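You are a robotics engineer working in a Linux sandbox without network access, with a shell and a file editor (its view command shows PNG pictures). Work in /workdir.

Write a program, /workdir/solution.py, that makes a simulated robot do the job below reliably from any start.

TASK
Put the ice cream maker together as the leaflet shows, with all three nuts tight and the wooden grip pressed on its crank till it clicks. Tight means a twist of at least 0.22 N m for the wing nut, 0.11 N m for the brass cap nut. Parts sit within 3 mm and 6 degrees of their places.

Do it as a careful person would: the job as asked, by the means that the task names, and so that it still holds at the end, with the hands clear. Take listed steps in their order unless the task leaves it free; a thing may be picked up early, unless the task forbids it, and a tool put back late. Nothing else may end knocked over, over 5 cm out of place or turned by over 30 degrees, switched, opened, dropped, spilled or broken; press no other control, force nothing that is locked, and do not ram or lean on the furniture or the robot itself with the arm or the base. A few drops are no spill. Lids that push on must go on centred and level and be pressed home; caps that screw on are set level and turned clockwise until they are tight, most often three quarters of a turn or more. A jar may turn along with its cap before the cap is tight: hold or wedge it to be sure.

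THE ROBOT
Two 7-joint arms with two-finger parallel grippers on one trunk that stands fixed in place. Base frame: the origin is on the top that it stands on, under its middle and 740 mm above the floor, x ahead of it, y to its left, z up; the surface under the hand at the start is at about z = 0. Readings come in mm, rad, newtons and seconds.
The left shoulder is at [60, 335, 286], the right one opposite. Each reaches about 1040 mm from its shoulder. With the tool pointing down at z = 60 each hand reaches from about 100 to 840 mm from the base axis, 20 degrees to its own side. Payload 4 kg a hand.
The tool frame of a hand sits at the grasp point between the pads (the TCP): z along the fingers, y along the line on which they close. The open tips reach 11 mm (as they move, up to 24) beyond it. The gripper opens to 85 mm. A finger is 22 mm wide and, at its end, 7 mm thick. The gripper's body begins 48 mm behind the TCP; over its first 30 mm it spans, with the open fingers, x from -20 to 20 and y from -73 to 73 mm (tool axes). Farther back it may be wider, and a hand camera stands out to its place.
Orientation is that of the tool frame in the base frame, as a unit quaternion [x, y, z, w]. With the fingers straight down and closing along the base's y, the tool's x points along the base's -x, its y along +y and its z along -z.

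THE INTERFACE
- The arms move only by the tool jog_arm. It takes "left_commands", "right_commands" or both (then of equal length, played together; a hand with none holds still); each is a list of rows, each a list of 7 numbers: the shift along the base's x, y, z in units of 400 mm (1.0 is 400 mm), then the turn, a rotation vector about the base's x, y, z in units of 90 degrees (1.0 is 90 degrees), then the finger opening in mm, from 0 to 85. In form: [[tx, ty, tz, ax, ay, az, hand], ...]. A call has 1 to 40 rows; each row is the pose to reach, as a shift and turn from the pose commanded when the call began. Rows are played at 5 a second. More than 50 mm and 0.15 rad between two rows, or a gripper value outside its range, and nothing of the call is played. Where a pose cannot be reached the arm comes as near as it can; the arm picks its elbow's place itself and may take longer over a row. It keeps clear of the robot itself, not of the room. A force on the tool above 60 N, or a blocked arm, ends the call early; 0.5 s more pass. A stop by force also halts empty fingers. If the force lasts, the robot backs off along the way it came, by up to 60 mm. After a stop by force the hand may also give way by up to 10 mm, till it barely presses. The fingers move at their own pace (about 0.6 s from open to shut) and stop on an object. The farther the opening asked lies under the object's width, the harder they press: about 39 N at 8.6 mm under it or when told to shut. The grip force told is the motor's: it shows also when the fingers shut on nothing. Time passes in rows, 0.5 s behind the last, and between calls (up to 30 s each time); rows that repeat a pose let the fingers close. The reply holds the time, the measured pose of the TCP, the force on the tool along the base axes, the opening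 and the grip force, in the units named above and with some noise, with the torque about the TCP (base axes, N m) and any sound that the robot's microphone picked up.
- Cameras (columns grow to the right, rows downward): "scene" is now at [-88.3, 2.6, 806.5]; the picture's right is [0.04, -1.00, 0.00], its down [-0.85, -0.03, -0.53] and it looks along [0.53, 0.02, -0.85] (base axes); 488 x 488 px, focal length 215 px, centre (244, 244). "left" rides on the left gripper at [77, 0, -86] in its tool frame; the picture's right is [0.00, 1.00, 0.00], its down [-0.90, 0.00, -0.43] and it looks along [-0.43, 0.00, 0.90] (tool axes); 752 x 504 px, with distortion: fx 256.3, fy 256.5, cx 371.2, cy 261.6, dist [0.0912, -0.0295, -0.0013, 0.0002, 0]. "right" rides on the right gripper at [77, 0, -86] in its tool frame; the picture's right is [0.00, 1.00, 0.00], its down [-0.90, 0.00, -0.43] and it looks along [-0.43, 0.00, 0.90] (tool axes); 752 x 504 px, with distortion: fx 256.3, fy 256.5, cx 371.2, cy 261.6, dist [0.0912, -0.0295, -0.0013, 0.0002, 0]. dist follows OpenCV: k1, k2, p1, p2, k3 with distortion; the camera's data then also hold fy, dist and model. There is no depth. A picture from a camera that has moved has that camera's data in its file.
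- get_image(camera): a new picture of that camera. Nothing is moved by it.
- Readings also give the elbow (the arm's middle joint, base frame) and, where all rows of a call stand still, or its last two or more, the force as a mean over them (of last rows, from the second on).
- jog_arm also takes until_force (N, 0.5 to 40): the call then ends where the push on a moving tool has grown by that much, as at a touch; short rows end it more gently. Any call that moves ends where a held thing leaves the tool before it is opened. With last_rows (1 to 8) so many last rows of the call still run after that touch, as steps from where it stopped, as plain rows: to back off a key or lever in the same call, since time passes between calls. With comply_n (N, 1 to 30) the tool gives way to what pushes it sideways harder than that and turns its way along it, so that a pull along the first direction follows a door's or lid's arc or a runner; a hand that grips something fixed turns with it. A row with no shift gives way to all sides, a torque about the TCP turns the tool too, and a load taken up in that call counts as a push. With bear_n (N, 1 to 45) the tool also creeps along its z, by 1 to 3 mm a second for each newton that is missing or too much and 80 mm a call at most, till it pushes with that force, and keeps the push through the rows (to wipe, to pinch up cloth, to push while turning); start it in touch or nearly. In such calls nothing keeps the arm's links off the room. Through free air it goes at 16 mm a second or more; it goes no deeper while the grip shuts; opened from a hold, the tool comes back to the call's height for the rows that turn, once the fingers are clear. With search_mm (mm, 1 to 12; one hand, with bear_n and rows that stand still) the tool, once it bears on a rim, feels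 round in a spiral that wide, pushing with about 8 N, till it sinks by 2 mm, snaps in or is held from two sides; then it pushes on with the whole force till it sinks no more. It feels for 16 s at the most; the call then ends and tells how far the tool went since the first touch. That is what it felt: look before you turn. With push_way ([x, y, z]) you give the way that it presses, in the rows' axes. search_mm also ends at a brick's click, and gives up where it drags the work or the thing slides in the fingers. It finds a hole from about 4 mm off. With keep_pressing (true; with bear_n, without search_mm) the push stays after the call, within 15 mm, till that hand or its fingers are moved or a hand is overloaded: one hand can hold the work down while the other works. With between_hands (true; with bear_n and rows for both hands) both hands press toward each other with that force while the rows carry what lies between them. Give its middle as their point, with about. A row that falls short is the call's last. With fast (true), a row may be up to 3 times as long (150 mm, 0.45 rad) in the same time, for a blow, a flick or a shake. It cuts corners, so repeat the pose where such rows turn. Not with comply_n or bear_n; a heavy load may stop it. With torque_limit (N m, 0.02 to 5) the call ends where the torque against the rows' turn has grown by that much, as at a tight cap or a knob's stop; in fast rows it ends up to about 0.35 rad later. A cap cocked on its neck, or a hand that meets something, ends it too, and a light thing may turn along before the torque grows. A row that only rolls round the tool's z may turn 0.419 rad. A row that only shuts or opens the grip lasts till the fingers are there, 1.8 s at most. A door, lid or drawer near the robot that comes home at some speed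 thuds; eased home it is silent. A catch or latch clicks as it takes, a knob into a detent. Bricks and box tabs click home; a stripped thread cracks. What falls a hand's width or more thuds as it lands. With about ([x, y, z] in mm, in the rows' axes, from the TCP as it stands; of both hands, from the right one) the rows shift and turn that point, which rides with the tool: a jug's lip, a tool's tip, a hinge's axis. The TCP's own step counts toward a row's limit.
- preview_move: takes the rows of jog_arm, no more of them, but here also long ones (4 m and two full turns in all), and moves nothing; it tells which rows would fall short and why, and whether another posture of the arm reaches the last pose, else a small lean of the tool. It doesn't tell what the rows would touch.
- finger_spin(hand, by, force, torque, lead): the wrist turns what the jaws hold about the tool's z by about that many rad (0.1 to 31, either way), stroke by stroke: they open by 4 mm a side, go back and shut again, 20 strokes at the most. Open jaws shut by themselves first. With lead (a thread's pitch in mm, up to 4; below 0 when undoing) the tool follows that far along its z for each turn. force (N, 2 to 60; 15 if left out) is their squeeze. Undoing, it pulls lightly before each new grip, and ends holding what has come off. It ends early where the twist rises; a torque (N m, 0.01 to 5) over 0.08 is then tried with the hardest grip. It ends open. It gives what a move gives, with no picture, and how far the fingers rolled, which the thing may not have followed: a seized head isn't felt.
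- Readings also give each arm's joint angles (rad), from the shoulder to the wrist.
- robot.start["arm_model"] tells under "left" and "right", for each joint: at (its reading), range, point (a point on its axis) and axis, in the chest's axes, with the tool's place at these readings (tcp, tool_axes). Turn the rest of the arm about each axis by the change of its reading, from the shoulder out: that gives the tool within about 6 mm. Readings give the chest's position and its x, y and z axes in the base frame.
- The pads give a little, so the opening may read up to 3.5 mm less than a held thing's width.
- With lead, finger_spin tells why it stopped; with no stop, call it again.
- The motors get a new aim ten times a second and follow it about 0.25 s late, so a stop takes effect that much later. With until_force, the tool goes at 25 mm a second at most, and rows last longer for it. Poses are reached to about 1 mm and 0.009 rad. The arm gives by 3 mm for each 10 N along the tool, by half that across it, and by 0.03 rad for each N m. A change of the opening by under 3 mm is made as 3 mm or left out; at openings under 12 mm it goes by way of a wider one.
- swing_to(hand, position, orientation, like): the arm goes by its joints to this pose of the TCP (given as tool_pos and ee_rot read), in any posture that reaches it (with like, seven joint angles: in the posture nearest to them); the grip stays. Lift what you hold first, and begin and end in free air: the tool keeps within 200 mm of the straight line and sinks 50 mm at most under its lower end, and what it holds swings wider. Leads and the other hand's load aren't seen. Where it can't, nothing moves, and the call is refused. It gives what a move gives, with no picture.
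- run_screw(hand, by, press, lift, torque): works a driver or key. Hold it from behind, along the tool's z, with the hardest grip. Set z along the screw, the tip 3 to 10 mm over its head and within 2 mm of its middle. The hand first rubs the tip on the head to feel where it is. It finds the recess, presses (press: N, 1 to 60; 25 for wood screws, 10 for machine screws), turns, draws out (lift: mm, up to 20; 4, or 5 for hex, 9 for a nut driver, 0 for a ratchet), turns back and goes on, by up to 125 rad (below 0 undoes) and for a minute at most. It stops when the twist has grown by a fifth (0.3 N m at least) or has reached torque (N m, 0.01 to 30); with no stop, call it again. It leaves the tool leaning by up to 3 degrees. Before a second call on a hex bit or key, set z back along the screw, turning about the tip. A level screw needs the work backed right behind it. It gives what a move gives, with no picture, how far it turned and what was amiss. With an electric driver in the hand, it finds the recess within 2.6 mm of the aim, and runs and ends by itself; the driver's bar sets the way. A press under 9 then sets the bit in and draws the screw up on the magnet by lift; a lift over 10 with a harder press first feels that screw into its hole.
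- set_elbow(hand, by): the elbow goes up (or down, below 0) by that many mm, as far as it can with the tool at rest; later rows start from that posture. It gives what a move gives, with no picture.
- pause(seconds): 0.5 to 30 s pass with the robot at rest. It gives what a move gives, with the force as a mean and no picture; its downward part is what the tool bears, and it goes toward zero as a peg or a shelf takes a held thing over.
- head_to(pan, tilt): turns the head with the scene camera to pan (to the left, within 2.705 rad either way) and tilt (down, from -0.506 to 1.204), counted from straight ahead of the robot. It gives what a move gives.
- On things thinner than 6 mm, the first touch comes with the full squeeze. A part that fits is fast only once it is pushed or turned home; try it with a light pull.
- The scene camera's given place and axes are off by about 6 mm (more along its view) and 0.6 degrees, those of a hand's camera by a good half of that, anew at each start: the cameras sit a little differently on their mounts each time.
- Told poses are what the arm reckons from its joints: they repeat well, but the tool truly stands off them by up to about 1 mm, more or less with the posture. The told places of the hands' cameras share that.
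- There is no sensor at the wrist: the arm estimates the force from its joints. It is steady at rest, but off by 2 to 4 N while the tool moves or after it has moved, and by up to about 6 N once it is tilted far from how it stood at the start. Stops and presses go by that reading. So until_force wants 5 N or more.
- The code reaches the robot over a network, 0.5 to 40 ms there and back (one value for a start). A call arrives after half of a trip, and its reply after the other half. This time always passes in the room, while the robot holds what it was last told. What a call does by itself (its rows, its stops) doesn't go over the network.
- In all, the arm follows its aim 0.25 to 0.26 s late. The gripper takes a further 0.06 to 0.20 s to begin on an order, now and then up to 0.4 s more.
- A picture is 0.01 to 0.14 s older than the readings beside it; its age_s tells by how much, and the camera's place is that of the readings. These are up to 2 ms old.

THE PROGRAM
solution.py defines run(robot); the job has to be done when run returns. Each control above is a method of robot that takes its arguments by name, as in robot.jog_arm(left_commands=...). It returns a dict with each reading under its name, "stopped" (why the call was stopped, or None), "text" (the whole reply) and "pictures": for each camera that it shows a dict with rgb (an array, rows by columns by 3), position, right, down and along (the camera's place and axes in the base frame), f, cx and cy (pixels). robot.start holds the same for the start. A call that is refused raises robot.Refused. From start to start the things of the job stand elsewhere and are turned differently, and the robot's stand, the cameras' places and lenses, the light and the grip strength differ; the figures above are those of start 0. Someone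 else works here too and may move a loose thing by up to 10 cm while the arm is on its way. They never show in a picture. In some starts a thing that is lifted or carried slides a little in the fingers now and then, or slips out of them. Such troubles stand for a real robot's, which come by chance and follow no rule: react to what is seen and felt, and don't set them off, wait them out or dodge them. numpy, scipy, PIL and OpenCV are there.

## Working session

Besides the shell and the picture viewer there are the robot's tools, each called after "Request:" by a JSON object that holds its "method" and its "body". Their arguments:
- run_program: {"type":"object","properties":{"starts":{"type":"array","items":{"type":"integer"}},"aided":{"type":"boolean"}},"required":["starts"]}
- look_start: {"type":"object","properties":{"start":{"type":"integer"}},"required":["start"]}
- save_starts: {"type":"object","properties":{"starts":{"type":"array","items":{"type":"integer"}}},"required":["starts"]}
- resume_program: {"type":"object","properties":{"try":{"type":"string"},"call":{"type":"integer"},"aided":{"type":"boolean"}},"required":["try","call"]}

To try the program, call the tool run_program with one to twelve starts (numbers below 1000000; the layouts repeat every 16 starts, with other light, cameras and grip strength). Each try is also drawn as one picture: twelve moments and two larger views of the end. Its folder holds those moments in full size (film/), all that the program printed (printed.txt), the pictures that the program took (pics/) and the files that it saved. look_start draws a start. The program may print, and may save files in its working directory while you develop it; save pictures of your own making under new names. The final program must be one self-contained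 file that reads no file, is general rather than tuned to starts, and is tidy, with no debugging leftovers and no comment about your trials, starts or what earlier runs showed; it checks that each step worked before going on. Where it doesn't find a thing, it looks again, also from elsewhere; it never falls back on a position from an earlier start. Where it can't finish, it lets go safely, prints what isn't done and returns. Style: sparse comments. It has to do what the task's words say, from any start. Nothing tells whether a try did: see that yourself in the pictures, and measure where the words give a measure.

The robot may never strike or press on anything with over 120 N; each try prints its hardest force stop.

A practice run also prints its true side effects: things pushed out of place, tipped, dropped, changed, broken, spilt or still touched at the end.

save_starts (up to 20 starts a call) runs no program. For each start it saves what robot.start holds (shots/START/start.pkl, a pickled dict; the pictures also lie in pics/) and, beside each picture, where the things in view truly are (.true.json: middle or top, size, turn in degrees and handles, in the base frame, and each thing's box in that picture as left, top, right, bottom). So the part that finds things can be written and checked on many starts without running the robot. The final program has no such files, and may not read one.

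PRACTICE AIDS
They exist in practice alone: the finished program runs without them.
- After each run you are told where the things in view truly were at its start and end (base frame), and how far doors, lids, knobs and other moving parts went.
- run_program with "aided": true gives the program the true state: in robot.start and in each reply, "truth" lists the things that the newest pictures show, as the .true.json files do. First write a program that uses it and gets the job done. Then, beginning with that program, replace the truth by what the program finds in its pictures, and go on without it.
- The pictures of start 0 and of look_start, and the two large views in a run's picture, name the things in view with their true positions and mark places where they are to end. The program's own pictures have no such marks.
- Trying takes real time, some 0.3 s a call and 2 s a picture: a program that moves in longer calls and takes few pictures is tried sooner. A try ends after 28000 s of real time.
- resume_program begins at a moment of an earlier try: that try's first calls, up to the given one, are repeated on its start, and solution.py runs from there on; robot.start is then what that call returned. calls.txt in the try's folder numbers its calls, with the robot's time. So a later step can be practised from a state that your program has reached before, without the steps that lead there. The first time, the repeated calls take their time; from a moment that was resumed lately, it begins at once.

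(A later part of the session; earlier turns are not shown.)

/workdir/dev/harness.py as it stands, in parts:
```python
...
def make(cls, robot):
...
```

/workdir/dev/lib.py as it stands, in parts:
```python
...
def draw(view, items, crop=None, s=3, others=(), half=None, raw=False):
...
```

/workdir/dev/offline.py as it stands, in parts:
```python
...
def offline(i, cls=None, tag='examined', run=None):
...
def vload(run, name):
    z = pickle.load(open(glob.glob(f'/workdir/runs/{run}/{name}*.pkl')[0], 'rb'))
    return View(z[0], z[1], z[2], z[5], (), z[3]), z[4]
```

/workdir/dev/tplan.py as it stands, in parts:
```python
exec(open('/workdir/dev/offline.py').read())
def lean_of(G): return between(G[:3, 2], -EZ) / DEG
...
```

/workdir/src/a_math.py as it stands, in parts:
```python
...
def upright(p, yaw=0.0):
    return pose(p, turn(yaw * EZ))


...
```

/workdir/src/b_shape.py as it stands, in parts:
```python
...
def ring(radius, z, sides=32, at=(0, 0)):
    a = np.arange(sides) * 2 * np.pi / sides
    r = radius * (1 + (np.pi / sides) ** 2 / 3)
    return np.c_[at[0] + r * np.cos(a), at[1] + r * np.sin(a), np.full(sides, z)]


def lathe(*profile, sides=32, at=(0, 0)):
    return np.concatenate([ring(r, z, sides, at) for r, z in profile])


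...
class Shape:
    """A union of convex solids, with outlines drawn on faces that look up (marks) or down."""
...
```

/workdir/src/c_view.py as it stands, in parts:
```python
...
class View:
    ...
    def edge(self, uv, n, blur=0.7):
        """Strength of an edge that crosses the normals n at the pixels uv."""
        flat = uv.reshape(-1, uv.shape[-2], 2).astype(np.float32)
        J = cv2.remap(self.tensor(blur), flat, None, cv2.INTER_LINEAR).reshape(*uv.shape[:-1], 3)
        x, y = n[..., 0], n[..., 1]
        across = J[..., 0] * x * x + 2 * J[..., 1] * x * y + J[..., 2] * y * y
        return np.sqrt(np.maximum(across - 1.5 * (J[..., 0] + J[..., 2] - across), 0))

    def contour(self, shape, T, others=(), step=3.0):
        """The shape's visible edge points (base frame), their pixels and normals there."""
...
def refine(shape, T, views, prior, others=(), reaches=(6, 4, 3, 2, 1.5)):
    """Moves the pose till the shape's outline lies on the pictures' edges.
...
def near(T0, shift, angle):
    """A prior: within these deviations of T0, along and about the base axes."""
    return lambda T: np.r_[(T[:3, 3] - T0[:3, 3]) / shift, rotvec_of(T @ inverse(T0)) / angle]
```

View /tmp/m.png

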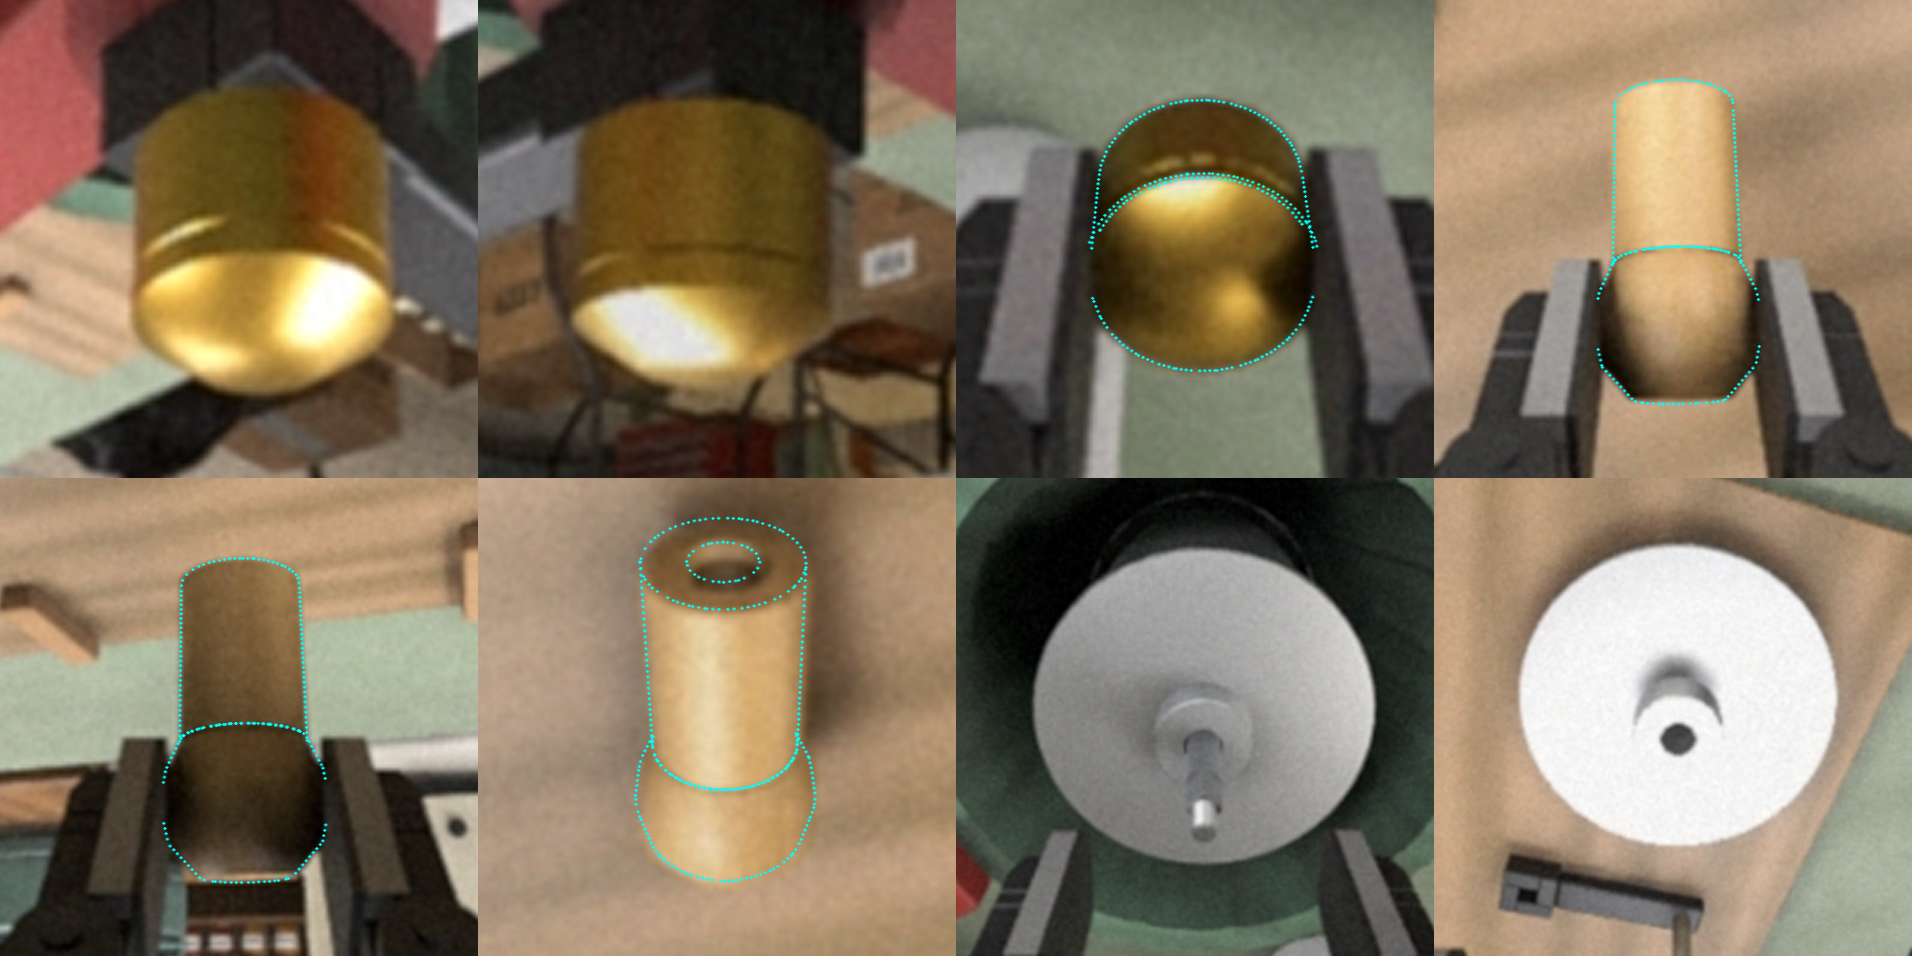

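```bash
cd /workdir; cat > /tmp/t.py <<'EOF'
exec(open('/workdir/dev/offline.py').read())
def score(sh, data):
    tot = 0
    for v, T, pr in data:
        X, uv, n = v.contour(sh, T, step=1.5); e = v.edge(uv[:, None], n[:, None])[:, 0]; tot += (e / (e + 0.05)).mean()
    return tot / len(data)
def opt(make, p, data, tag):
    p = np.array(p, float)
    for step in (0.8, 0.5, 0.3, 0.3, 0.15, 0.15):
        for i in range(len(p)):
            res = []
            for d in (0, -step, step):
                q = p.copy(); q[i] += d; sh = make(*q)
                dd = [(v, refine(sh, T, [v], pr, reaches=(2, 1.5)), pr) for v, T, pr in data]
                res.append((score(sh, dd) + 2e-4 * (d == 0), q, dd))
            s, p, data = max(res, key=lambda r: r[0])
        print(tag, p, '%.3f' % s, flush=True)
    return make(*p), data
def up_at(run, name, z, dz=0.7):
    v, Ts = vload(run, name); T = upright([*Ts[0][:2, 3], z]); return v, T, near(T, np.array([5, 5, dz]), np.array([0.003, 0.003, 0.1]))
def freely(run, name):
    v, Ts = vload(run, name); return v, Ts[0], near(Ts[0], 3, 0.05)
def held(run, name):
    v, Ts = vload(run, name); T = upright(Ts[0][:3, 3]); return v, T, near(T, np.array([2, 2, 1.]), np.array([0.005, 0.005, 0.1]))
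w = sys.argv[1]
if w == 'cap':
    sh, data = opt(lambda r, h, r2, h2, top: Shape([lathe((r, 0), (r, h), (r2, h2), (0.1, top))], [ring(r, h)]), [12, 15.5, 6, 18.8, 20], [up_at('035_start26', 'v545', 216, 1.5), up_at('035_start26', 'v552', 216, 1.5), up_at('031_start26', 'v484', 0), up_at('031_start26', 'v488_cap', 0), held('031_start26', 'v494'), held('029_start26', 'v505_hold')], 'cap')
    half = 55
else:
    def mk(r, h, R, zc, top):
        zs = np.linspace(h, top, 8); return Shape([lathe((r, 0), (r, h)), lathe(*zip(np.sqrt(R * R - (zs - zc) ** 2), zs))], [ring(np.sqrt(R * R - (top - zc) ** 2), top)], [ring(4.5, 0, 16)])
    sh, data = opt(mk, [10.3, 29, 13.3, 38, 48.3], [up_at('035_start26', 'v616', 8), up_at('035_start26', 'v619', 8), up_at('035_start26', 'v623_grip', 8), held('035_start26', 'v630'), held('035_start26', 'v637_hold'), freely('035_start26', 'v603'), freely('035_start26', 'v606'), freely('035_start26', 'v590'), freely('035_start26', 'v597_grip')], 'grip')
    half = 70
cv2.imwrite(f'/tmp/{w}.png', np.hstack([draw(v, [(sh, T)], half=half, s=200 / half)[:398, :398] for v, T, _ in data[:6]]))
for v, T, _ in data: print(T[:3, 3], T[:3, 2])
EOF
export OMP_NUM_THREADS=1; python3 /tmp/t.py cap & python3 /tmp/t.py grip; wait; python3 -c "
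import cv2,numpy as np; cv2.imwrite('/tmp/m.png', np.vstack([cv2.imread('/tmp/cap.png'),cv2.imread('/tmp/grip.png')]))"
```

```text
cap [12.  14.7  6.8 18.8 20.8] 0.654
grip [10.3 28.2 13.3 38.  48.3] 0.565
cap [12.  14.2  6.8 18.8 20.3] 0.665
cap [12.  13.9  6.8 18.8 20.3] 0.666
grip [ 9.8 28.2 13.3 37.5 48.3] 0.571
cap [12.  13.9  6.5 18.5 20.3] 0.692
cap [11.85 13.9   6.65 18.5  20.45] 0.698
grip [10.1 28.2 13.3 37.8 48.6] 0.575
cap [12.   13.75  6.5  18.65 20.45] 0.704
[ 314.44 -169.02  214.41] [0. 0. 1.]
[ 312.84 -165.49  215.71] [-0. -0.  1.]
[533.64 -43.41  -0.05] [ 0. -0.  1.]
[531.92 -42.46   0.14] [ 0. -0.  1.]
[531.95 -43.43  51.15] [ 0. -0.  1.]
[ 311.11 -250.64  256.9 ] [0. 0. 1.]
grip [10.1 28.2 13.3 37.8 48.6] 0.574
grip [ 9.95 28.2  13.3  37.95 48.6 ] 0.574
grip [ 9.95 28.05 13.3  37.95 48.6 ] 0.574
[ 588.87 -238.61    7.99] [ 0. -0.  1.]
[ 589.95 -239.62    8.24] [-0. -0.  1.]
[ 590.38 -238.81    8.13] [ 0. -0.  1.]
[ 589.94 -237.92   58.42] [0. 0. 1.]
[ 378.81 -202.08  257.43] [0. 0. 1.]
[ 604.32 -269.82   67.09] [-0.51  0.84  0.18]
[ 589.86 -239.1    59.85] [ 0.01 -0.03  1.  ]
[ 605.33 -269.24   19.08] [-0.5   0.86  0.09]
[ 604.45 -268.32   18.55] [-0.51  0.85  0.11]
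```

View /tmp/m.png

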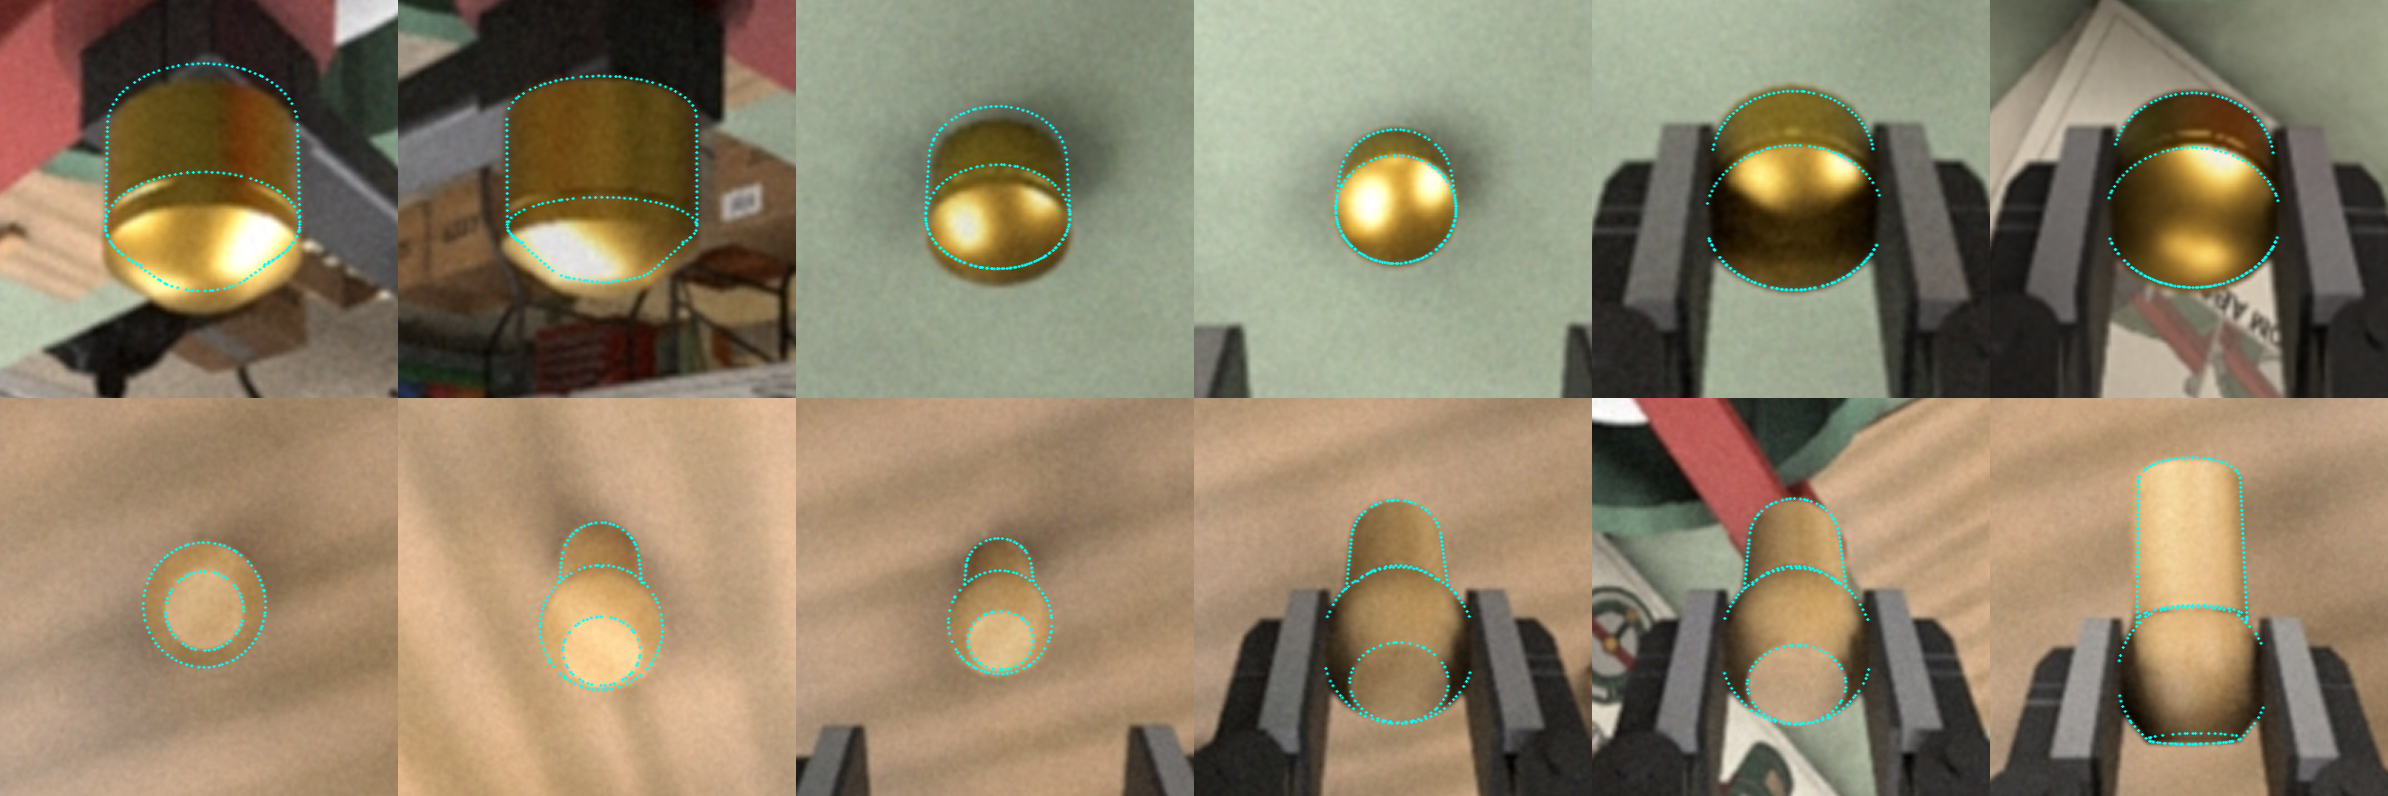

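```bash
cd /workdir; wc -l src/*.py; ls runs | tail -8
```

```text
  108 src/a_math.py
  138 src/b_shape.py
  308 src/c_view.py
  116 src/d_arm.py
  182 src/e_parts.py
  132 src/f_find.py
  244 src/g_hand.py
  200 src/h_cell.py
  159 src/i_plan.py
  155 src/j_carry.py
 1742 total
028_start26
029_start26
030_start26
031_start26
032_start26
033_start26
034_start26
035_start26
```

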